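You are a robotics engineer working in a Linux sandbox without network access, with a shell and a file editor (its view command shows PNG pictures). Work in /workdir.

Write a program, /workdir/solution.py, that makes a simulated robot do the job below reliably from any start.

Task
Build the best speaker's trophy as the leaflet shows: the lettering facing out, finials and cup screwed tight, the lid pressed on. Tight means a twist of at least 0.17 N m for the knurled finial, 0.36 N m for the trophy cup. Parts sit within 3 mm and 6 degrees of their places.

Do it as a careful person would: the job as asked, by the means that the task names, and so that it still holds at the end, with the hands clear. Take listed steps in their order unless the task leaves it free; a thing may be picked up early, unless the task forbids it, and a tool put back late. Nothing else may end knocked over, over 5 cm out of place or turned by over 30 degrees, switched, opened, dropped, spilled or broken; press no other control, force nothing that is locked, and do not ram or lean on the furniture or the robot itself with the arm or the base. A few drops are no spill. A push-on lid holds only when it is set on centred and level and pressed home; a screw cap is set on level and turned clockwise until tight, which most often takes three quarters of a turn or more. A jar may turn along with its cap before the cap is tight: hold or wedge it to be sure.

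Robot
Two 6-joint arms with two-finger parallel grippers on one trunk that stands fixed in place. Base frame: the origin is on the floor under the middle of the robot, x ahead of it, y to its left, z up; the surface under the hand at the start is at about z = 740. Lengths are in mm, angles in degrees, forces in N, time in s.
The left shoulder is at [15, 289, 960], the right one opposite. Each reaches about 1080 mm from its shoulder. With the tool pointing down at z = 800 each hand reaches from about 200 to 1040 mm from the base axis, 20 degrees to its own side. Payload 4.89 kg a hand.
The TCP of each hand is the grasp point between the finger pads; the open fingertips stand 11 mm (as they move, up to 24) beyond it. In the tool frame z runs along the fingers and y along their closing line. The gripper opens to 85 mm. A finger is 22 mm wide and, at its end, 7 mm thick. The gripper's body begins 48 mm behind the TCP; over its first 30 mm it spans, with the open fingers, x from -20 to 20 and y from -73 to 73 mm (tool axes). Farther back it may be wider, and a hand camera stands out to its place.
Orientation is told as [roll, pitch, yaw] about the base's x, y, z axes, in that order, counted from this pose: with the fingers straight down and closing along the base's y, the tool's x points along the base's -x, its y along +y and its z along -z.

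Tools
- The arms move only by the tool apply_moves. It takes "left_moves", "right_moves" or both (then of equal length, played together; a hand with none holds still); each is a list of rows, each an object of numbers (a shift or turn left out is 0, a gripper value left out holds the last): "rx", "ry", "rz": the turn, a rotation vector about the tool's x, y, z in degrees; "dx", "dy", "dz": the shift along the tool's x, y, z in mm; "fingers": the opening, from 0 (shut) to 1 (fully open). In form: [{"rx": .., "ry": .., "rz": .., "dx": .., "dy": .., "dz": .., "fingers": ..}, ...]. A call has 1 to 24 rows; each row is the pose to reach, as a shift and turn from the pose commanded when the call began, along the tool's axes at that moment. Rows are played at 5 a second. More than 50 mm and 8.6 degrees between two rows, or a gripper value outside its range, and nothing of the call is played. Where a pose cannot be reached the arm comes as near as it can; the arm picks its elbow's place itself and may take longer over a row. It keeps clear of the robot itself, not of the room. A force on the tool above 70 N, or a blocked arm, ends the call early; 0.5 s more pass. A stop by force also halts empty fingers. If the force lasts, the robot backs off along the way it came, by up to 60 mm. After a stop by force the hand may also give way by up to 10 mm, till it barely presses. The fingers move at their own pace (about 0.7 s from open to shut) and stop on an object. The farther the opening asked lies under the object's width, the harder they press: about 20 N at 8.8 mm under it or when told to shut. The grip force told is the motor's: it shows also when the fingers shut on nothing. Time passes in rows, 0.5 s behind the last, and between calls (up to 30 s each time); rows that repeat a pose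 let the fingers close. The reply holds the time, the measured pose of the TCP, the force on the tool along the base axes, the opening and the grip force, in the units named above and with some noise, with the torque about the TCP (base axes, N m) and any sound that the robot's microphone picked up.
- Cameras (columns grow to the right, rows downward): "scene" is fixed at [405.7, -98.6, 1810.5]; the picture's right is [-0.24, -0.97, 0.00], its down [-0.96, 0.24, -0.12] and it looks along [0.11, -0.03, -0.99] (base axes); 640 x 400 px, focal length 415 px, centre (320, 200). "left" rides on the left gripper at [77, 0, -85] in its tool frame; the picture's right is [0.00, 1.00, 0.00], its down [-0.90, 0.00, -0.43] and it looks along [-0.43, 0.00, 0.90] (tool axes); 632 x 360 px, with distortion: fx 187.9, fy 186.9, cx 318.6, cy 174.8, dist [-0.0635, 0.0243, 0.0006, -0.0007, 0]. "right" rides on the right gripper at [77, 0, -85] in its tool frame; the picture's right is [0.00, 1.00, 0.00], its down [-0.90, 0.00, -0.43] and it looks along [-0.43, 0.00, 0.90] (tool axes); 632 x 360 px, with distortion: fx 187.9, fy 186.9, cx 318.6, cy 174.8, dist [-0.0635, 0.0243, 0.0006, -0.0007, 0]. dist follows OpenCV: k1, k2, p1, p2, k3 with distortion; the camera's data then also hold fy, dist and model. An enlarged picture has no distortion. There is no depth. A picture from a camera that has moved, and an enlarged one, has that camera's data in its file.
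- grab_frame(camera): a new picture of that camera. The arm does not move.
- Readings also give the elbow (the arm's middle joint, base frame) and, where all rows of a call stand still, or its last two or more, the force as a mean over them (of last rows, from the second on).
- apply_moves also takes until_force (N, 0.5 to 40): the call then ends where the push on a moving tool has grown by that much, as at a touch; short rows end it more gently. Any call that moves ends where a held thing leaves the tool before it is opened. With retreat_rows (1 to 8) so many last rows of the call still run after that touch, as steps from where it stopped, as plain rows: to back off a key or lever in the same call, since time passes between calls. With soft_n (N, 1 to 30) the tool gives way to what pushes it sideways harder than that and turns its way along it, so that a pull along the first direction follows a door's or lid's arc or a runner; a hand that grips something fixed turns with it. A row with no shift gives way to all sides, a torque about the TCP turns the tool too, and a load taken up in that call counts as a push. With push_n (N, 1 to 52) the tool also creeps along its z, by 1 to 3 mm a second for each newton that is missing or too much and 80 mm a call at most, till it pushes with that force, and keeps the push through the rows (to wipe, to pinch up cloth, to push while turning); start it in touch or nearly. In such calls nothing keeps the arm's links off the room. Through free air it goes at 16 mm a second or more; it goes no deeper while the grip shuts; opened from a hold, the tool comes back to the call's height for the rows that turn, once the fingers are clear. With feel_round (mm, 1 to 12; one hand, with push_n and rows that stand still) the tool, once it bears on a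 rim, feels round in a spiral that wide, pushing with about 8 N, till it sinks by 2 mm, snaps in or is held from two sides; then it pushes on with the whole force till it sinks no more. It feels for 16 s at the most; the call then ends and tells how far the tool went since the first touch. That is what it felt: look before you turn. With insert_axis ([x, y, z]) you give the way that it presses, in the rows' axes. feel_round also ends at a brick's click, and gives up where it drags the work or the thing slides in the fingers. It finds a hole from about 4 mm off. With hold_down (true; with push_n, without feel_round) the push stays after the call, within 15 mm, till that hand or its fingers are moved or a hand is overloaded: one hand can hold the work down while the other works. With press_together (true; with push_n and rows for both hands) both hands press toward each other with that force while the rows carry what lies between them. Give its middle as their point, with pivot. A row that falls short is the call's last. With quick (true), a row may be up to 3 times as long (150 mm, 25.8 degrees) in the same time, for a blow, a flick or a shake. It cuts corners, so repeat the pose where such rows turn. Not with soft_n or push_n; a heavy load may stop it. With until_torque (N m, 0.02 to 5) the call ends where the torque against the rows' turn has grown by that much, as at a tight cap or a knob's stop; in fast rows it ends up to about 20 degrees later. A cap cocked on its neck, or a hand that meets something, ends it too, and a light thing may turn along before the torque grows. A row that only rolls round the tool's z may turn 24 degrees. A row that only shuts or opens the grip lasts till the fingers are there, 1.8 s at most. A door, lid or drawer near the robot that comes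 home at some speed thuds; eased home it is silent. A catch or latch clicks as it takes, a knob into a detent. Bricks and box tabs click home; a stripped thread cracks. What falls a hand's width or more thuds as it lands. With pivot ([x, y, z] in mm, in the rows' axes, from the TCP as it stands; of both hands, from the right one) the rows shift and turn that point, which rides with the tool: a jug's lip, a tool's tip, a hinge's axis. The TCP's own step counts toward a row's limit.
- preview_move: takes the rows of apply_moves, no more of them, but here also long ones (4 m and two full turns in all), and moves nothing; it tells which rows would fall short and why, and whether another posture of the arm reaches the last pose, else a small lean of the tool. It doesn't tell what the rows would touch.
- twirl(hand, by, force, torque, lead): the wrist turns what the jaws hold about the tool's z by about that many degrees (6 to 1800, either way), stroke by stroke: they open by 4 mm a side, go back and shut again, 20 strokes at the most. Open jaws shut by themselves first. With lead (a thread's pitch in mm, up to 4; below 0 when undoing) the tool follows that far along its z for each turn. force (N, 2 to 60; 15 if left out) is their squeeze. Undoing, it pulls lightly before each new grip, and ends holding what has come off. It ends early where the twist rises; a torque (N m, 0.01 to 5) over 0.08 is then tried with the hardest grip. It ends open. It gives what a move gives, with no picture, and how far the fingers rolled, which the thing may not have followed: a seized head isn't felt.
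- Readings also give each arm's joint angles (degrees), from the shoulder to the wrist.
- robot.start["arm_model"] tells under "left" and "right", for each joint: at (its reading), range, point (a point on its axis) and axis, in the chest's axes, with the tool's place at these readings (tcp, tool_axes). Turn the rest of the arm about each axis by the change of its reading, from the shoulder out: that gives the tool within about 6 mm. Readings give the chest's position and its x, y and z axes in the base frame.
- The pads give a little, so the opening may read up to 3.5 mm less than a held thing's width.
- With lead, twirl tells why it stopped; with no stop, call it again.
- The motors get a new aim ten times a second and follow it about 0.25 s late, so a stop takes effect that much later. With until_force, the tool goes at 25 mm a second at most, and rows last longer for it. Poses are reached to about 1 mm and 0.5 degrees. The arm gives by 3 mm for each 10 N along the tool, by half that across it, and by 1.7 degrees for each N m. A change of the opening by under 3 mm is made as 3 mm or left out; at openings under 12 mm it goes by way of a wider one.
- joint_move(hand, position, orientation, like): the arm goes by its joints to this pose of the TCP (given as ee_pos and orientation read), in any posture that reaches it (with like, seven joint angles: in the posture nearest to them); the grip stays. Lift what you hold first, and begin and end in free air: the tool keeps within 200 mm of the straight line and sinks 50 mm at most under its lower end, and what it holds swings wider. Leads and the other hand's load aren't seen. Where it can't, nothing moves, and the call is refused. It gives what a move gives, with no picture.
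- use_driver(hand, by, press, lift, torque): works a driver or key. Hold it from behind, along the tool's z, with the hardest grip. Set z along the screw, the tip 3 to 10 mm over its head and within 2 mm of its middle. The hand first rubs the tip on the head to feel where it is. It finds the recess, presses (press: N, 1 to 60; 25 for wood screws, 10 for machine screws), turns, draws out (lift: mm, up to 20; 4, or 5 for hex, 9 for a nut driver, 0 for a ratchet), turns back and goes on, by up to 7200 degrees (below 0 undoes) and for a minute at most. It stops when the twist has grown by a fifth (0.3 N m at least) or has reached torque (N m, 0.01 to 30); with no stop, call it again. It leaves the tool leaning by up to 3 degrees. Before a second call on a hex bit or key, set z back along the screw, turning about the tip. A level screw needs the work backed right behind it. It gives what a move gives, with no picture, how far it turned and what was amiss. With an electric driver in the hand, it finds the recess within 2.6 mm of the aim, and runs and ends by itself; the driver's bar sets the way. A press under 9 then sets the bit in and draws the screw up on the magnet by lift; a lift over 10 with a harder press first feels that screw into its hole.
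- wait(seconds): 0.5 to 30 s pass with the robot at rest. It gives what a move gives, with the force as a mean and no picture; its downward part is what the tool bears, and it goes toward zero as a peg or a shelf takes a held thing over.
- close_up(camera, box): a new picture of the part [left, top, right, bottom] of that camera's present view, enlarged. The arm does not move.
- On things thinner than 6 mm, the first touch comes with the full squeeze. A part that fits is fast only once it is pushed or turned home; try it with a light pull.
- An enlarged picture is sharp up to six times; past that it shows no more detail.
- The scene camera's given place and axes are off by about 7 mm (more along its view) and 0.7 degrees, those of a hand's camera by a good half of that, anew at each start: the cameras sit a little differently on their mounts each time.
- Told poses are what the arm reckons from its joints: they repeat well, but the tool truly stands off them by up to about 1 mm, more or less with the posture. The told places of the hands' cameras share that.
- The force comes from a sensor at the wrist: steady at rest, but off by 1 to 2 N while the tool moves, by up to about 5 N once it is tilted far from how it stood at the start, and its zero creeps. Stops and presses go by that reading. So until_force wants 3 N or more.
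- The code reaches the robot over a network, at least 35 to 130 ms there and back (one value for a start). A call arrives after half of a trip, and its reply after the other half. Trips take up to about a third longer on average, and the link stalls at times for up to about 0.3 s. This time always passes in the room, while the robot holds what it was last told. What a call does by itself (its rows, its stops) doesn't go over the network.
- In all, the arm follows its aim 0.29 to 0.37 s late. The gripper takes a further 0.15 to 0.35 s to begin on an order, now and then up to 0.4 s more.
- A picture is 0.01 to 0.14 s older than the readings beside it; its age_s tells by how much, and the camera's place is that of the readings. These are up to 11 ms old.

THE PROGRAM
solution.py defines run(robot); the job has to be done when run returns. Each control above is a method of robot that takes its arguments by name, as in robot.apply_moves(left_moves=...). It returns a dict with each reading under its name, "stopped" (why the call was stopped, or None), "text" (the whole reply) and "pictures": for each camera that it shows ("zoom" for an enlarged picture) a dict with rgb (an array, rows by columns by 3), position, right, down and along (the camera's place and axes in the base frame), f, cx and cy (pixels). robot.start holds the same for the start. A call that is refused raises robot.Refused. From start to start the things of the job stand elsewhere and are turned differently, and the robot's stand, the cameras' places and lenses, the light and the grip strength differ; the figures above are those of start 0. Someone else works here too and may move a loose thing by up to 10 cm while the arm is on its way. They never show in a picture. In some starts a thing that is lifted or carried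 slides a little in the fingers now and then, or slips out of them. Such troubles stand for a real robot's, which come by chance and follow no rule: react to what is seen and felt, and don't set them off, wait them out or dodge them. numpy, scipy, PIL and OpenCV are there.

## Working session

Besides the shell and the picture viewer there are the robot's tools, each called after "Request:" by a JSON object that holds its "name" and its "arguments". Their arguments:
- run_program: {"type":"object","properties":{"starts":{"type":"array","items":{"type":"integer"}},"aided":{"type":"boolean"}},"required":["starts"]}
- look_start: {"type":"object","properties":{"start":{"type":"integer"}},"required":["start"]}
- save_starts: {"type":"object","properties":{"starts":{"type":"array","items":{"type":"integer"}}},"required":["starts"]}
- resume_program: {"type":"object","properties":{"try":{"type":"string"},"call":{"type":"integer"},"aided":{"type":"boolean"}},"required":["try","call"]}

Start 0 reads:
t: 0.0
left_ee_pos: [549.9, 109.8, 1052.8]
left_orientation: [0.0, -0.1, 0.0]
left_contact_force: [0.0, 0.0, 0.0]
left_ft_torque: [0.0, 0.0, 0.0]
left_finger_gap: 85.3
left_gripper_force: 0.1
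left_joint angles: [19.0, 10.9, 0.0, 91.2, 102.2, 90.0, 19.0]
left_elbow: [134.0, 386.7, 1376.9]
right_ee_pos: [559.1, -377.5, 1066.1]
right_orientation: [-0.2, -0.1, -0.1]
right_contact_force: [0.0, 0.0, 0.0]
right_ft_torque: [0.0, 0.0, 0.0]
right_finger_gap: 85.3
right_gripper_force: 0.1
right_joint angles: [-10.6, -0.3, 0.0, 101.6, 101.5, 90.1, -10.5]
right_elbow: [58.8, -412.9, 1384.9]
chest position: [-0.0, -0.1, 960.1]
chest axes: [[1.0, -0.0004, 0.0], [0.0004, 1.0, 0.0], [0.0, 0.0, 1.0]]
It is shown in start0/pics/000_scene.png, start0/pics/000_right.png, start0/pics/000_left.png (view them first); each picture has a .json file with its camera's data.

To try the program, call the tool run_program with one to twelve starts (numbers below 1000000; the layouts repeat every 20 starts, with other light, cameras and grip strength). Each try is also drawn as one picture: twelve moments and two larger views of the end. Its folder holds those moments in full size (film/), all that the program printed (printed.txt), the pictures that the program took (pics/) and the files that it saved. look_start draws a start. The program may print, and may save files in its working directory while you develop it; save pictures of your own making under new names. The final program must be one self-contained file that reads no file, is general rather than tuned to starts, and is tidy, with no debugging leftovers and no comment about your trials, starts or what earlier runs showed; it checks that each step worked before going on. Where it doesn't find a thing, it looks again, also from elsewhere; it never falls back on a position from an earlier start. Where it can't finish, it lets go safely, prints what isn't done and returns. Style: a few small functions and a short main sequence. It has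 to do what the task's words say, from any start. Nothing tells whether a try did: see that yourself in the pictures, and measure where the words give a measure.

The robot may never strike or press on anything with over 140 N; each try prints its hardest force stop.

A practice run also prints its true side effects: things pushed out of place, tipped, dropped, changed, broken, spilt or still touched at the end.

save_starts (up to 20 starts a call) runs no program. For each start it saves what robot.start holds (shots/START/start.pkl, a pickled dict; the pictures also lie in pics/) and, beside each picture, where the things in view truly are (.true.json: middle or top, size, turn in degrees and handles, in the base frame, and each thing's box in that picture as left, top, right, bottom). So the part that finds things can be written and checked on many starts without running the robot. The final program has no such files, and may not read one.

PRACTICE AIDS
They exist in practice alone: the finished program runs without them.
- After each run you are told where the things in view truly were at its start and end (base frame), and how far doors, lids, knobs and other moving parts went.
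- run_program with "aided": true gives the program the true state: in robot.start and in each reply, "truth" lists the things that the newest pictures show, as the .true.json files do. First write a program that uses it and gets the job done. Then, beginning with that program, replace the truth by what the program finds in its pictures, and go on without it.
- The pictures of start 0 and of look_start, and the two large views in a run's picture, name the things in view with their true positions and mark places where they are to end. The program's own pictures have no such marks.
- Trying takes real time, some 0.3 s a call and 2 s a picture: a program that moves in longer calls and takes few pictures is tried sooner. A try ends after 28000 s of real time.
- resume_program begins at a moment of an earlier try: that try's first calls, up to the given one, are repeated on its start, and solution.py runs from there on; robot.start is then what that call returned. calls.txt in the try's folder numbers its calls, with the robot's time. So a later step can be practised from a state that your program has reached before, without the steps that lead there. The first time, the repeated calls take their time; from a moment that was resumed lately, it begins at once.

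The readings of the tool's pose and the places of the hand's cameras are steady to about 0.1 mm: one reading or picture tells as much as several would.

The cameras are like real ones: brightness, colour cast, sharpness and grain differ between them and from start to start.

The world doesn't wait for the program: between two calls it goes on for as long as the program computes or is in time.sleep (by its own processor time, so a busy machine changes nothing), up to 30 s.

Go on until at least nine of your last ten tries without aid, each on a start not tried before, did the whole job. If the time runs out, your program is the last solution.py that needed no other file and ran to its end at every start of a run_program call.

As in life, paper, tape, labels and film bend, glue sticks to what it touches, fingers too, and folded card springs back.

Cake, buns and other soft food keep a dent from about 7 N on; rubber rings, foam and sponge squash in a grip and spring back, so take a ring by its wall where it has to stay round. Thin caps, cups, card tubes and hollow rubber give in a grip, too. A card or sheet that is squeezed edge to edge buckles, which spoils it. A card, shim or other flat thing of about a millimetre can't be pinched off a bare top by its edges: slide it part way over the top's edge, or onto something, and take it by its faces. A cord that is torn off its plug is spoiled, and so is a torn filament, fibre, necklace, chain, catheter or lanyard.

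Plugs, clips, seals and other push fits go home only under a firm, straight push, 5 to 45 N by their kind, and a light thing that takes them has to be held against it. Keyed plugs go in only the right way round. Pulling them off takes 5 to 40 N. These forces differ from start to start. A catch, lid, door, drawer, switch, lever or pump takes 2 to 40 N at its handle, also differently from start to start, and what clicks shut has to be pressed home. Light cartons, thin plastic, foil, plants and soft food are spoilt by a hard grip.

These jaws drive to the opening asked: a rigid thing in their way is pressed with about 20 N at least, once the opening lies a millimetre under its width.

```bash
cd /workdir; ls -laR . | head -50; cat start0/pics/*.json; nproc; python3 -V
```

```text
.:
total 16
drwxr-xr-x  4 agent agent 4096 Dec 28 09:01 .
drwxr-xr-x 22 root  root  4096 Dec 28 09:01 ..
drwxr-xr-x  2 agent agent 4096 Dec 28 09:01 pics
drwxr-xr-x  3 agent agent 4096 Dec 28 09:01 start0

./pics:
total 8
drwxr-xr-x 2 agent agent 4096 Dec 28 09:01 .
drwxr-xr-x 4 agent agent 4096 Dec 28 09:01 ..

./start0:
total 12
drwxr-xr-x 3 agent agent 4096 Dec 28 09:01 .
drwxr-xr-x 4 agent agent 4096 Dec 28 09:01 ..
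drwxr-xr-x 2 agent agent 4096 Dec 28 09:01 pics

./start0/pics:
total 1112
drwxr-xr-x 2 agent agent   4096 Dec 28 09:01 .
drwxr-xr-x 3 agent agent   4096 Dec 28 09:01 ..
-rw-r--r-- 1 agent agent    273 Jan  1  1970 000_left.json
-rw-r--r-- 1 agent agent 327894 Jan  1  1970 000_left.png
-rw-r--r-- 1 agent agent    275 Jan  1  1970 000_right.json
-rw-r--r-- 1 agent agent 358821 Jan  1  1970 000_right.png
-rw-r--r-- 1 agent agent    196 Jan  1  1970 000_scene.json
-rw-r--r-- 1 agent agent 424652 Jan  1  1970 000_scene.png
{"position": [472.7, 108.9, 1137.5], "right": [0.0016, 1.0, 0.0003], "down": [0.9025, -0.0016, 0.4307], "along": [0.4307, -0.0003, -0.9025], "f": 187.9, "cx": 318.6, "cy": 174.8, "fy": 186.9, "dist": [-0.0635, 0.0243, 0.0006, -0.0007, 0], "model": "radial", "age_s": 0.018}{"position": [481.7, -377.8, 1150.8], "right": [0.0021, 1.0, -0.0025], "down": [0.9021, -0.0009, 0.4314], "along": [0.4314, -0.0031, -0.9021], "f": 187.9, "cx": 318.6, "cy": 174.8, "fy": 186.9, "dist": [-0.0635, 0.0243, 0.0006, -0.0007, 0], "model": "radial", "age_s": 0.033}{"position": [405.7, -98.6, 1810.5], "right": [-0.2367, -0.9716, 0.0], "down": [-0.965, 0.2351, -0.1161], "along": [0.1128, -0.0275, -0.9932], "f": 415.1, "cx": 320.0, "cy": 200.0, "age_s": 0.023}2
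Python 3.13.15
```

View /workdir/start0/pics/000_scene.png

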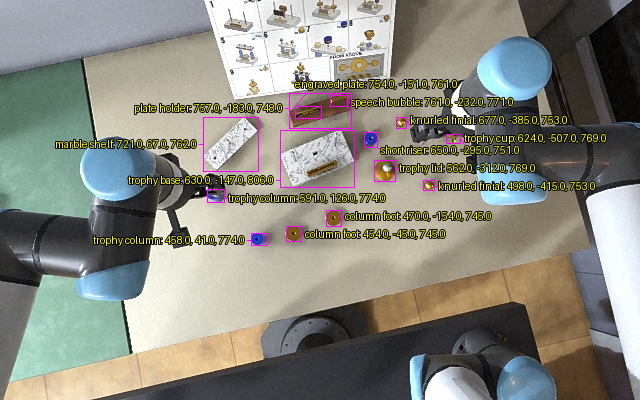

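View /workdir/start0/pics/000_right.png

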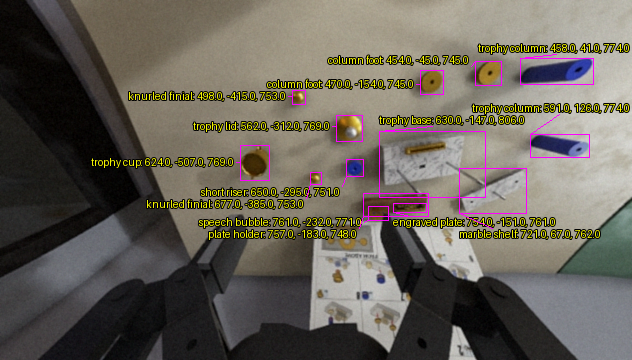

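View /workdir/start0/pics/000_left.png

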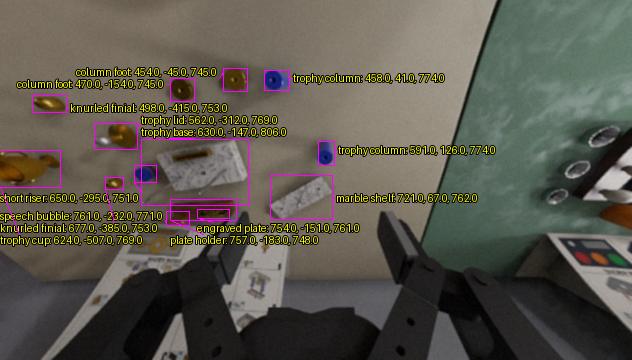

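Request:
{"name": "save_starts", "arguments": {"starts": [0,1,2,3,4,5,6,7,8,9,10,11,12,13,14,15,16,17,18,19]}}

```text
shots/0: start.pkl, pics/000_scene.true.json, pics/000_right.true.json, pics/000_left.true.json
shots/1: start.pkl, pics/000_scene.true.json, pics/000_right.true.json, pics/000_left.true.json
shots/2: start.pkl, pics/000_scene.true.json, pics/000_right.true.json, pics/000_left.true.json
shots/3: start.pkl, pics/000_scene.true.json, pics/000_right.true.json, pics/000_left.true.json
shots/4: start.pkl, pics/000_scene.true.json, pics/000_right.true.json, pics/000_left.true.json
shots/5: start.pkl, pics/000_scene.true.json, pics/000_right.true.json, pics/000_left.true.json
shots/6: start.pkl, pics/000_scene.true.json, pics/000_right.true.json, pics/000_left.true.json
shots/7: start.pkl, pics/000_scene.true.json, pics/000_right.true.json, pics/000_left.true.json
shots/8: start.pkl, pics/000_scene.true.json, pics/000_right.true.json, pics/000_left.true.json
shots/9: start.pkl, pics/000_scene.true.json, pics/000_right.true.json, pics/000_left.true.json
shots/10: start.pkl, pics/000_scene.true.json, pics/000_right.true.json, pics/000_left.true.json
shots/11: start.pkl, pics/000_scene.true.json, pics/000_right.true.json, pics/000_left.true.json
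shots/12: start.pkl, pics/000_scene.true.json, pics/000_right.true.json, pics/000_left.true.json
shots/13: start.pkl, pics/000_scene.true.json, pics/000_right.true.json, pics/000_left.true.json
shots/14: start.pkl, pics/000_scene.true.json, pics/000_right.true.json, pics/000_left.true.json
shots/15: start.pkl, pics/000_scene.true.json, pics/000_right.true.json, pics/000_left.true.json
shots/16: start.pkl, pics/000_scene.true.json, pics/000_right.true.json, pics/000_left.true.json
shots/17: start.pkl, pics/000_scene.true.json, pics/000_right.true.json, pics/000_left.true.json
shots/18: start.pkl, pics/000_scene.true.json, pics/000_right.true.json, pics/000_left.true.json
shots/19: start.pkl, pics/000_scene.true.json, pics/000_right.true.json, pics/000_left.true.json
```

```bash
cd /workdir; ls -R shots | head -30; cat shots/0/pics/*scene*.true.json
```

```text
shots:
0
1
10
11
12
13
14
15
16
17
18
19
2
3
4
5
6
7
8
9

shots/0:
pics
start.pkl

shots/0/pics:
000_left.json
000_left.png
000_left.true.json
{"time_s": 0.0, "things": [{"name": "trophy base", "centre": [630.0, -147.0, 806.0], "size": [170.0, 90.0, 132.0], "yaw": -80.0, "tilt": 0, "foot_top_z": [740.0, 872.0], "box": [280, 130, 354, 187]}, {"name": "engraved plate", "centre": [754.0, -151.0, 761.0], "size": [70.0, 4.0, 34.0], "yaw": -85.0, "tilt": 0, "foot_top_z": [744.0, 778.0], "box": [295, 106, 321, 118]}, {"name": "speech bubble", "centre": [761.0, -232.0, 771.0], "size": [44.0, 8.0, 54.0], "yaw": -85.0, "tilt": 0, "foot_top_z": [744.0, 798.0], "box": [330, 95, 347, 106]}, {"name": "column foot", "centre": [454.0, -45.0, 745.0], "size": [40.0, 40.0, 10.0], "yaw": 59.0, "tilt": 0, "foot_top_z": [740.0, 750.0], "box": [286, 226, 301, 241]}, {"name": "trophy column", "centre": [458.0, 41.0, 774.0], "size": [30.0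, 30.0, 68.0], "yaw": 145.0, "tilt": 0, "foot_top_z": [740.0, 808.0], "box": [251, 233, 267, 245]}, {"name": "column foot", "centre": [470.0, -154.0, 745.0], "size": [40.0, 40.0, 10.0], "yaw": 67.0, "tilt": 0, "foot_top_z": [740.0, 750.0], "box": [326, 210, 341, 226]}, {"name": "trophy column", "centre": [591.0, 126.0, 774.0], "size": [30.0, 30.0, 68.0], "yaw": 146.0, "tilt": 0, "foot_top_z": [740.0, 808.0], "box": [207, 189, 224, 202]}, {"name": "marble shelf", "centre": [721.0, 67.0, 762.0], "size": [150.0, 52.0, 45.0], "yaw": 122.0, "tilt": 0, "foot_top_z": [740.0, 785.0], "box": [203, 117, 258, 171]}, {"name": "short riser", "centre": [650.0, -295.0, 751.0], "size": [34.0, 34.0, 22.0], "yaw": -70.0, "tilt": 0, "foot_top_z": [740.0, 762.0], "box": [364, 132, 377, 147]}, {"name": "knurled finial", "centre": [677.0, -385.0, 753.0], "size": [25.0, 25.0, 26.0], "yaw": -76.0, "tilt": 0, "foot_top_z": [740.0, 766.0], "box": [396, 117, 406, 128]}, {"name": "knurled finial", "centre": [498.0, -415.0, 753.0], "size": [25.0, 25.0, 26.0], "yaw": 44.0, "tilt": 0, "foot_top_z": [740.0, 766.0], "box": [423, 180, 434, 190]}, {"name": "trophy cup", "centre": [624.0, -507.0, 769.0], "size": [79.0, 53.0, 58.0], "yaw": -18.0, "tilt": 0, "foot_top_z": [740.0, 798.0], "box": [446, 134, 460, 143]}, {"name": "trophy lid", "centre": [562.0, -312.0, 769.0], "size": [55.0, 55.0, 58.0], "yaw": 46.0, "tilt": 0, "foot_top_z": [740.0, 798.0], "box": [374, 160, 395, 181]}, {"name": "plate holder", "centre": [757.0, -183.0, 748.0], "size": [160.0, 44.0, 16.0], "yaw": -85.0, "tilt": 0, "foot_top_z": [740.0, 756.0], "box": [289, 93, 351, 128]}]}
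```

```bash
cd /workdir; python3 -c "
import pickle,json,numpy as np
s=pickle.load(open('shots/0/start.pkl','rb'))
for k,v in s.items():
    if k=='pictures':
        for c,p in v.items(): print(c,{a:(b if a!='rgb' else b.shape) for a,b in p.items()})
    else: print(k,':',v)
for i in range(20):
    s=pickle.load(open(f'shots/{i}/start.pkl','rb'))
    print(i, s['left_ee_pos'],s['right_ee_pos'],s['chest position'],s['pictures']['scene']['position'], s['pictures']['scene']['f'], s['pictures']['left']['f'],s['pictures']['left']['rgb'].shape)
    T={}
    for c in ['scene','left','right']:
        for t in json.load(open(f'shots/{i}/pics/000_{c}.true.json'))['things']:
            T[(t['name'],tuple(t['centre']))]=t
    for k in sorted(T): print('    ',k[0],k[1],T[k]['size'],T[k]['yaw'],T[k]['tilt'],T[k]['foot_top_z'])
" > all.txt; head -150 all.txt
```

```text
stopped : None
text : t: 0.0
left_ee_pos: [549.9, 109.8, 1052.8]
left_orientation: [0.0, -0.1, 0.0]
left_contact_force: [0.0, 0.0, 0.0]
left_ft_torque: [0.0, 0.0, 0.0]
left_finger_gap: 85.3
left_gripper_force: 0.1
left_joint angles: [19.0, 10.9, 0.0, 91.2, 102.2, 90.0, 19.0]
left_elbow: [134.0, 386.7, 1376.9]
right_ee_pos: [559.1, -377.5, 1066.1]
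right_orientation: [-0.2, -0.1, -0.1]
right_contact_force: [0.0, 0.0, 0.0]
right_ft_torque: [0.0, 0.0, 0.0]
right_finger_gap: 85.3
right_gripper_force: 0.1
right_joint angles: [-10.6, -0.3, 0.0, 101.6, 101.5, 90.1, -10.5]
right_elbow: [58.8, -412.9, 1384.9]
chest position: [-0.0, -0.1, 960.1]
chest axes: [[1.0, -0.0004, 0.0], [0.0004, 1.0, 0.0], [0.0, 0.0, 1.0]]
t : 0.0
left_ee_pos : [549.9, 109.8, 1052.8]
left_orientation : [0.0, -0.1, 0.0]
left_contact_force : [0.0, 0.0, 0.0]
left_ft_torque : [0.0, 0.0, 0.0]
left_finger_gap : 85.3
left_gripper_force : 0.1
left_joint angles : [19.0, 10.9, 0.0, 91.2, 102.2, 90.0, 19.0]
left_elbow : [134.0, 386.7, 1376.9]
right_ee_pos : [559.1, -377.5, 1066.1]
right_orientation : [-0.2, -0.1, -0.1]
right_contact_force : [0.0, 0.0, 0.0]
right_ft_torque : [0.0, 0.0, 0.0]
right_finger_gap : 85.3
right_gripper_force : 0.1
right_joint angles : [-10.6, -0.3, 0.0, 101.6, 101.5, 90.1, -10.5]
right_elbow : [58.8, -412.9, 1384.9]
chest position : [-0.0, -0.1, 960.1]
chest axes : [[1.0, -0.0004, 0.0], [0.0004, 1.0, 0.0], [0.0, 0.0, 1.0]]
scene {'position': array([ 405.7,  -98.6, 1810.5]), 'right': array([-0.2367, -0.9716,  0.    ]), 'down': array([-0.965 ,  0.2351, -0.1161]), 'along': array([ 0.1128, -0.0275, -0.9932]), 'f': 415.1, 'cx': 320.0, 'cy': 200.0, 'age_s': 0.023, 'rgb': (400, 640, 3)}
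right {'position': array([ 481.7, -377.8, 1150.8]), 'right': array([ 0.0021,  1.    , -0.0025]), 'down': array([ 9.021e-01, -9.000e-04,  4.314e-01]), 'along': array([ 0.4314, -0.0031, -0.9021]), 'f': 187.9, 'cx': 318.6, 'cy': 174.8, 'fy': 186.9, 'dist': array([-0.0635,  0.0243,  0.0006, -0.0007,  0.    ]), 'model': 'radial', 'age_s': 0.033, 'rgb': (360, 632, 3)}
left {'position': array([ 472.7,  108.9, 1137.5]), 'right': array([1.6e-03, 1.0e+00, 3.0e-04]), 'down': array([ 0.9025, -0.0016,  0.4307]), 'along': array([ 4.307e-01, -3.000e-04, -9.025e-01]), 'f': 187.9, 'cx': 318.6, 'cy': 174.8, 'fy': 186.9, 'dist': array([-0.0635,  0.0243,  0.0006, -0.0007,  0.    ]), 'model': 'radial', 'age_s': 0.018, 'rgb': (360, 632, 3)}
arm_model : {'left': {'at': [18.98, 10.92, 0.0, 91.23, 102.23, 90.03, 18.97], 'range': [[-170.0, 170.0], [-95.0, 112.0], [0.0, 0.0], [2.0, 164.0], [-66.0, 273.0], [-170.0, 170.0], [-175.0, 175.0]], 'point': [[60.0, 420.0, 0.0], [15.1, 289.5, 0.0], [15.1, 289.5, 0.0], [133.9, 387.2, 417.3], [496.2, 262.5, 334.8], [454.9, 142.4, 334.8], [549.6, 109.9, 234.9]], 'axis': [[0.0, 0.0, -1.0], [0.3253, 0.9456, 0.0], [0.0, 0.0, 0.0], [0.3253, 0.9456, 0.0], [-0.3253, -0.9456, 0.0], [0.9456, -0.3253, 0.0013], [-0.0014, -0.0001, 1.0]], 'slides': [False, False, False, False, False, False, False], 'tcp': [549.8, 109.9, 92.9], 'tool_axes': [[-1.0, 0.0003, -0.0014], [0.0003, 1.0, 0.0001], [0.0014, 0.0001, -1.0]]}, 'right': {'at': [-10.56, -0.26, 0.0, 101.6, 101.45, 90.14, -10.51], 'range': [[-170.0, 170.0], [-95.0, 112.0], [0.0, 0.0], [2.0, 164.0], [-66.0, 273.0], [-170.0, 170.0], [-175.0, 175.0]], 'point': [[60.0, -420.0, 0.0], [85.3, -284.3, 0.0], [85.3, -284.3, 0.0], [59.4, -412.8, 425.0], [437.2, -483.2, 347.9], [460.5, -358.3, 347.9], [559.0, -376.9, 248.0]], 'axis':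 [[0.0, 0.0, 1.0], [0.1832, 0.9831, 0.0], [0.0, 0.0, 0.0], [0.1832, 0.9831, 0.0], [-0.1832, -0.9831, 0.0], [-0.9831, 0.1832, -0.0018], [0.0013, -0.0028, -1.0]], 'slides': [False, False, False, False, False, False, False], 'tcp': [559.1, -377.3, 106.0], 'tool_axes': [[-1.0, 0.0008, -0.0013], [0.0008, 1.0, -0.0028], [0.0013, -0.0028, -1.0]]}}
0 [549.9, 109.8, 1052.8] [559.1, -377.5, 1066.1] [-0.0, -0.1, 960.1] [ 405.7  -98.6 1810.5] 415.1 187.9 (360, 632, 3)
     column foot (454.0, -45.0, 745.0) [40.0, 40.0, 10.0] 59.0 0 [740.0, 750.0]
     column foot (470.0, -154.0, 745.0) [40.0, 40.0, 10.0] 67.0 0 [740.0, 750.0]
     engraved plate (754.0, -151.0, 761.0) [70.0, 4.0, 34.0] -85.0 0 [744.0, 778.0]
     knurled finial (498.0, -415.0, 753.0) [25.0, 25.0, 26.0] 44.0 0 [740.0, 766.0]
     knurled finial (677.0, -385.0, 753.0) [25.0, 25.0, 26.0] -76.0 0 [740.0, 766.0]
     marble shelf (721.0, 67.0, 762.0) [150.0, 52.0, 45.0] 122.0 0 [740.0, 785.0]
     plate holder (757.0, -183.0, 748.0) [160.0, 44.0, 16.0] -85.0 0 [740.0, 756.0]
     short riser (650.0, -295.0, 751.0) [34.0, 34.0, 22.0] -70.0 0 [740.0, 762.0]
     speech bubble (761.0, -232.0, 771.0) [44.0, 8.0, 54.0] -85.0 0 [744.0, 798.0]
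     trophy base (630.0, -147.0, 806.0) [170.0, 90.0, 132.0] -80.0 0 [740.0, 872.0]
     trophy column (458.0, 41.0, 774.0) [30.0, 30.0, 68.0] 145.0 0 [740.0, 808.0]
     trophy column (591.0, 126.0, 774.0) [30.0, 30.0, 68.0] 146.0 0 [740.0, 808.0]
     trophy cup (624.0, -507.0, 769.0) [79.0, 53.0, 58.0] -18.0 0 [740.0, 798.0]
     trophy lid (562.0, -312.0, 769.0) [55.0, 55.0, 58.0] 46.0 0 [740.0, 798.0]
1 [551.1, 99.7, 1083.7] [480.1, -448.8, 1094.8] [-0.1, -0.2, 960.1] [ 347.4 -111.6 1783.5] 432.9 187.9 (360, 632, 3)
     column foot (467.0, 105.0, 745.0) [40.0, 40.0, 10.0] -85.0 0 [740.0, 750.0]
     column foot (568.0, 73.0, 745.0) [40.0, 40.0, 10.0] -77.0 0 [740.0, 750.0]
     engraved plate (677.0, -71.0, 761.0) [70.0, 4.0, 34.0] -85.0 0 [744.0, 778.0]
     knurled finial (540.0, -382.0, 753.0) [25.0, 25.0, 26.0] -16.0 0 [740.0, 766.0]
     knurled finial (702.0, -242.0, 753.0) [25.0, 25.0, 26.0] 84.0 0 [740.0, 766.0]
     leaflet (875.0, -77.0, 873.0) [420.0, 193.0, 265.0] -92.0 0 [740.0, 1005.0]
     marble shelf (722.0, 74.0, 762.0) [150.0, 52.0, 45.0] -92.0 0 [740.0, 785.0]
     plate holder (680.0, -102.0, 748.0) [160.0, 44.0, 16.0] -85.0 0 [740.0, 756.0]
     short riser (595.0, -325.0, 751.0) [34.0, 34.0, 22.0] 54.0 0 [740.0, 762.0]
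     speech bubble (684.0, -152.0, 771.0) [44.0, 8.0, 54.0] -85.0 0 [744.0, 798.0]
     trophy base (555.0, -111.0, 806.0) [170.0, 90.0, 132.0] 117.0 0 [740.0, 872.0]
     trophy column (422.0, 2.0, 774.0) [30.0, 30.0, 68.0] 146.0 0 [740.0, 808.0]
     trophy column (430.0, -229.0, 774.0) [30.0, 30.0, 68.0] -8.0 0 [740.0, 808.0]
     trophy cup (356.0, -151.0, 769.0) [79.0, 53.0, 58.0] 160.0 0 [740.0, 798.0]
     trophy lid (664.0, -307.0, 769.0) [55.0, 55.0, 58.0] -176.0 0 [740.0, 798.0]
2 [561.3, 0.7, 1046.5] [630.6, -474.7, 1055.9] [-0.2, 0.0, 960.1] [ 296.2 -417.  1742.8] 523.4 187.9 (360, 632, 3)
     column foot (434.0, -173.0, 745.0) [40.0, 40.0, 10.0] -15.0 0 [740.0, 750.0]
     column foot (582.0, -236.0, 745.0) [40.0, 40.0, 10.0] 8.0 0 [740.0, 750.0]
     engraved plate (647.0, -78.0, 761.0) [70.0, 4.0, 34.0] -87.0 0 [744.0, 778.0]
     knurled finial (354.0, -227.0, 753.0) [25.0, 25.0, 26.0] -177.0 0 [740.0, 766.0]
     knurled finial (641.0, -236.0, 753.0) [25.0, 25.0, 26.0] 133.0 0 [740.0, 766.0]
     leaflet (863.0, -83.0, 873.0) [420.0, 193.0, 265.0] -95.0 0 [740.0, 1005.0]
     marble shelf (653.0, 43.0, 762.0) [150.0, 52.0, 45.0] 11.0 0 [740.0, 785.0]
     plate holder (648.0, -110.0, 748.0) [160.0, 44.0, 16.0] -87.0 0 [740.0, 756.0]
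     short riser (468.0, -270.0, 751.0) [34.0, 34.0, 22.0] 169.0 0 [740.0, 762.0]
     speech bubble (651.0, -160.0, 771.0) [44.0, 8.0, 54.0] -87.0 0 [744.0, 798.0]
     trophy base (457.0, -81.0, 806.0) [170.0, 90.0, 132.0] -3.0 0 [740.0, 872.0]
     trophy column (337.0, 59.0, 774.0) [30.0, 30.0, 68.0] -169.0 0 [740.0, 808.0]
     trophy column (502.0, 21.0, 774.0) [30.0, 30.0, 68.0] 163.0 0 [740.0, 808.0]
     trophy cup (569.0, -319.0, 769.0) [79.0, 53.0, 58.0] -159.0 0 [740.0, 798.0]
     trophy lid (612.0, -418.0, 769.0) [55.0, 55.0, 58.0] -135.0 0 [740.0, 798.0]
3 [626.1, 162.3, 1022.3] [534.7, -356.2, 1015.3] [0.1, 0.1, 960.0] [3.3280e+02 1.5000e+00 1.7416e+03] 444.3 187.9 (360, 632, 3)
     column foot (529.0, 56.0, 745.0) [40.0, 40.0, 10.0] 108.0 0 [740.0, 750.0]
     column foot (625.0, 180.0, 745.0) [40.0, 40.0, 10.0] 143.0 0 [740.0, 750.0]
     engraved plate (689.0, -124.0, 761.0) [70.0, 4.0, 34.0] -93.0 0 [744.0, 778.0]
     knurled finial (404.0, -307.0, 753.0) [25.0, 25.0, 26.0] -61.0 0 [740.0, 766.0]
     knurled finial (431.0, 42.0, 753.0) [25.0, 25.0, 26.0] 101.0 0 [740.0, 766.0]
     leaflet (872.0, -107.0, 873.0) [420.0, 193.0, 265.0] -90.0 0 [740.0, 1005.0]
     marble shelf (351.0, -18.0, 762.0) [150.0, 52.0, 45.0] -98.0 0 [740.0, 785.0]
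     plate holder (688.0, -156.0, 748.0) [160.0, 44.0, 16.0] -93.0 0 [740.0, 756.0]
     short riser (466.0, -239.0, 751.0) [34.0, 34.0, 22.0] -1.0 0 [740.0, 762.0]
     speech bubble (685.0, -206.0, 771.0) [44.0, 8.0, 54.0] -93.0 0 [744.0, 798.0]
     trophy base (569.0, -177.0, 806.0) [170.0, 90.0, 132.0] 85.0 0 [740.0, 872.0]
     trophy column (636.0, 86.0, 774.0) [30.0, 30.0, 68.0] -48.0 0 [740.0, 808.0]
     trophy column (698.0, -25.0, 774.0) [30.0, 30.0, 68.0] -24.0 0 [740.0, 808.0]
     trophy cup (618.0, -330.0, 769.0) [79.0, 53.0, 58.0] 162.0 0 [740.0, 798.0]
     trophy lid (334.0, -269.0, 769.0) [55.0, 55.0, 58.0] -82.0 0 [740.0, 798.0]
4 [553.2, 89.2, 1087.4] [492.1, -358.4, 1028.4] [-0.0, -0.1, 960.0] [ 149.7  -59.8 1738.5] 416.7 187.9 (360, 632, 3)
     column foot (491.0, 156.0, 745.0) [40.0, 40.0, 10.0] 59.0 0 [740.0, 750.0]
     column foot (611.0, 17.0, 745.0) [40.0, 40.0, 10.0] -173.0 0 [740.0, 750.0]
     engraved plate (681.0, -35.0, 761.0) [70.0, 4.0, 34.0] -92.0 0 [744.0, 778.0]
     knurled finial (445.0, -325.0, 753.0) [25.0, 25.0, 26.0] -105.0 0 [740.0, 766.0]
     knurled finial (568.0, -331.0, 753.0) [25.0, 25.0, 26.0] -174.0 0 [740.0, 766.0]
     leaflet (855.0, -42.0, 873.0) [420.0, 193.0, 265.0] -87.0 0 [740.0, 1005.0]
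     marble shelf (636.0, 91.0, 762.0) [150.0, 52.0, 45.0] 0.0 0 [740.0, 785.0]
     plate holder (679.0, -67.0, 748.0) [160.0, 44.0, 16.0] -92.0 0 [740.0, 756.0]
     short riser (538.0, -218.0, 751.0) [34.0, 34.0, 22.0] 24.0 0 [740.0, 762.0]
     speech bubble (678.0, -117.0, 771.0) [44.0, 8.0, 54.0] -92.0 0 [744.0, 798.0]
     trophy base (494.0, -102.0, 806.0) [170.0, 90.0, 132.0] -163.0 0 [740.0, 872.0]
     trophy column (383.0, 54.0, 774.0) [30.0, 30.0, 68.0] 79.0 0 [740.0, 808.0]
     trophy column (514.0, 92.0, 774.0) [30.0, 30.0, 68.0] 107.0 0 [740.0, 808.0]
     trophy cup (743.0, -404.0, 769.0) [79.0, 53.0, 58.0] -177.0 0 [740.0, 798.0]
     trophy lid (655.0, -261.0, 769.0) [55.0, 55.0, 58.0] -72.0 0 [740.0, 798.0]
5 [560.8, 4.4, 1029.1] [491.0, -424.6, 1044.1] [-0.0, -0.1, 960.2] [ 328.8 -206.  1775.6] 418.5 187.9 (360, 632, 3)
     column foot (470.0, -340.0, 745.0) [40.0, 40.0, 10.0] -85.0 0 [740.0, 750.0]
     column foot (637.0, 21.0, 745.0) [40.0, 40.0, 10.0] 82.0 0 [740.0, 750.0]
     engraved plate (685.0, -214.0, 761.0) [70.0, 4.0, 34.0] -74.0 0 [744.0, 778.0]
     knurled finial (328.0, -388.0, 753.0) [25.0, 25.0, 26.0] 155.0 0 [740.0, 766.0]
     knurled finial (618.0, -289.0, 753.0) [25.0, 25.0, 26.0] 5.0 0 [740.0, 766.0]
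     leaflet (878.0, -184.0, 873.0) [420.0, 193.0, 265.0] -92.0 0 [740.0, 1005.0]
     marble shelf (708.0, -35.0, 762.0) [150.0, 52.0, 45.0] -89.0 0 [740.0, 785.0]
     plate holder (694.0, -245.0, 748.0) [160.0, 44.0, 16.0] -74.0 0 [740.0, 756.0]
     short riser (414.0, -421.0, 751.0) [34.0, 34.0, 22.0] -31.0 0 [740.0, 762.0]
     speech bubble (708.0, -293.0, 771.0) [44.0, 8.0, 54.0] -74.0 0 [744.0, 798.0]
     trophy base (515.0, -180.0, 806.0) [170.0, 90.0, 132.0] -162.0 0 [740.0, 872.0]
     trophy column (413.0, -37.0, 774.0) [30.0, 30.0, 68.0] 27.0 0 [740.0, 808.0]
     trophy column (441.0, 74.0, 774.0) [30.0, 30.0, 68.0] -83.0 0 [740.0, 808.0]
     trophy cup (556.0, -427.0, 769.0) [79.0, 53.0, 58.0] 126.0 0 [740.0, 798.0]
     trophy lid (665.0, -473.0, 769.0) [55.0, 55.0, 58.0] 50.0 0 [740.0, 798.0]
6 [553.4, 89.4, 1008.4] [542.2, -417.8, 1015.9] [-0.3, 0.1, 960.1] [  93.4  -97.3 1824.3] 549.5 187.9 (360, 632, 3)
     column foot (446.0, -285.0, 745.0) [40.0, 40.0, 10.0] 122.0 0 [740.0, 750.0]
     column foot (472.0, 177.0, 745.0) [40.0, 40.0, 10.0] -123.0 0 [740.0, 750.0]
     engraved plate (679.0, -116.0, 761.0) [70.0, 4.0, 34.0] -84.0 0 [744.0, 778.0]
     knurled finial (309.0, -227.0, 753.0) [25.0, 25.0, 26.0] 125.0 0 [740.0, 766.0]
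     knurled finial (523.0, -379.0, 753.0) [25.0, 25.0, 26.0] -108.0 0 [740.0, 766.0]
     leaflet (829.0, -161.0, 873.0) [420.0, 193.0, 265.0] -89.0 0 [740.0, 1005.0]
     marble shelf (725.0, 199.0, 762.0) [150.0, 52.0, 45.0] -161.0 0 [740.0, 785.0]
     plate holder (682.0, -147.0, 748.0) [160.0, 44.0, 16.0] -84.0 0 [740.0, 756.0]
     short riser (528.0, 34.0, 751.0) [34.0, 34.0, 22.0] 3.0 0 [740.0, 762.0]
     speech bubble (688.0, -197.0, 771.0) [44.0, 8.0, 54.0] -84.0 0 [744.0, 798.0]
     trophy base (558.0, -92.0, 806.0) [170.0, 90.0, 132.0] -89.0 0 [740.0, 872.0]
```

```bash
cd /workdir; mkdir -p tmp; python3 -c "
from PIL import Image
for b in range(2):
  W=Image.new('RGB',(640*3,400*4))
  for j in range(10):
    W.paste(Image.open(f'shots/{b*10+j}/pics/000_scene.png'),(640*(j%3),400*(j//3)))
  W.save(f'tmp/scenes{b}.png')
"
```

```text
(no output)
```

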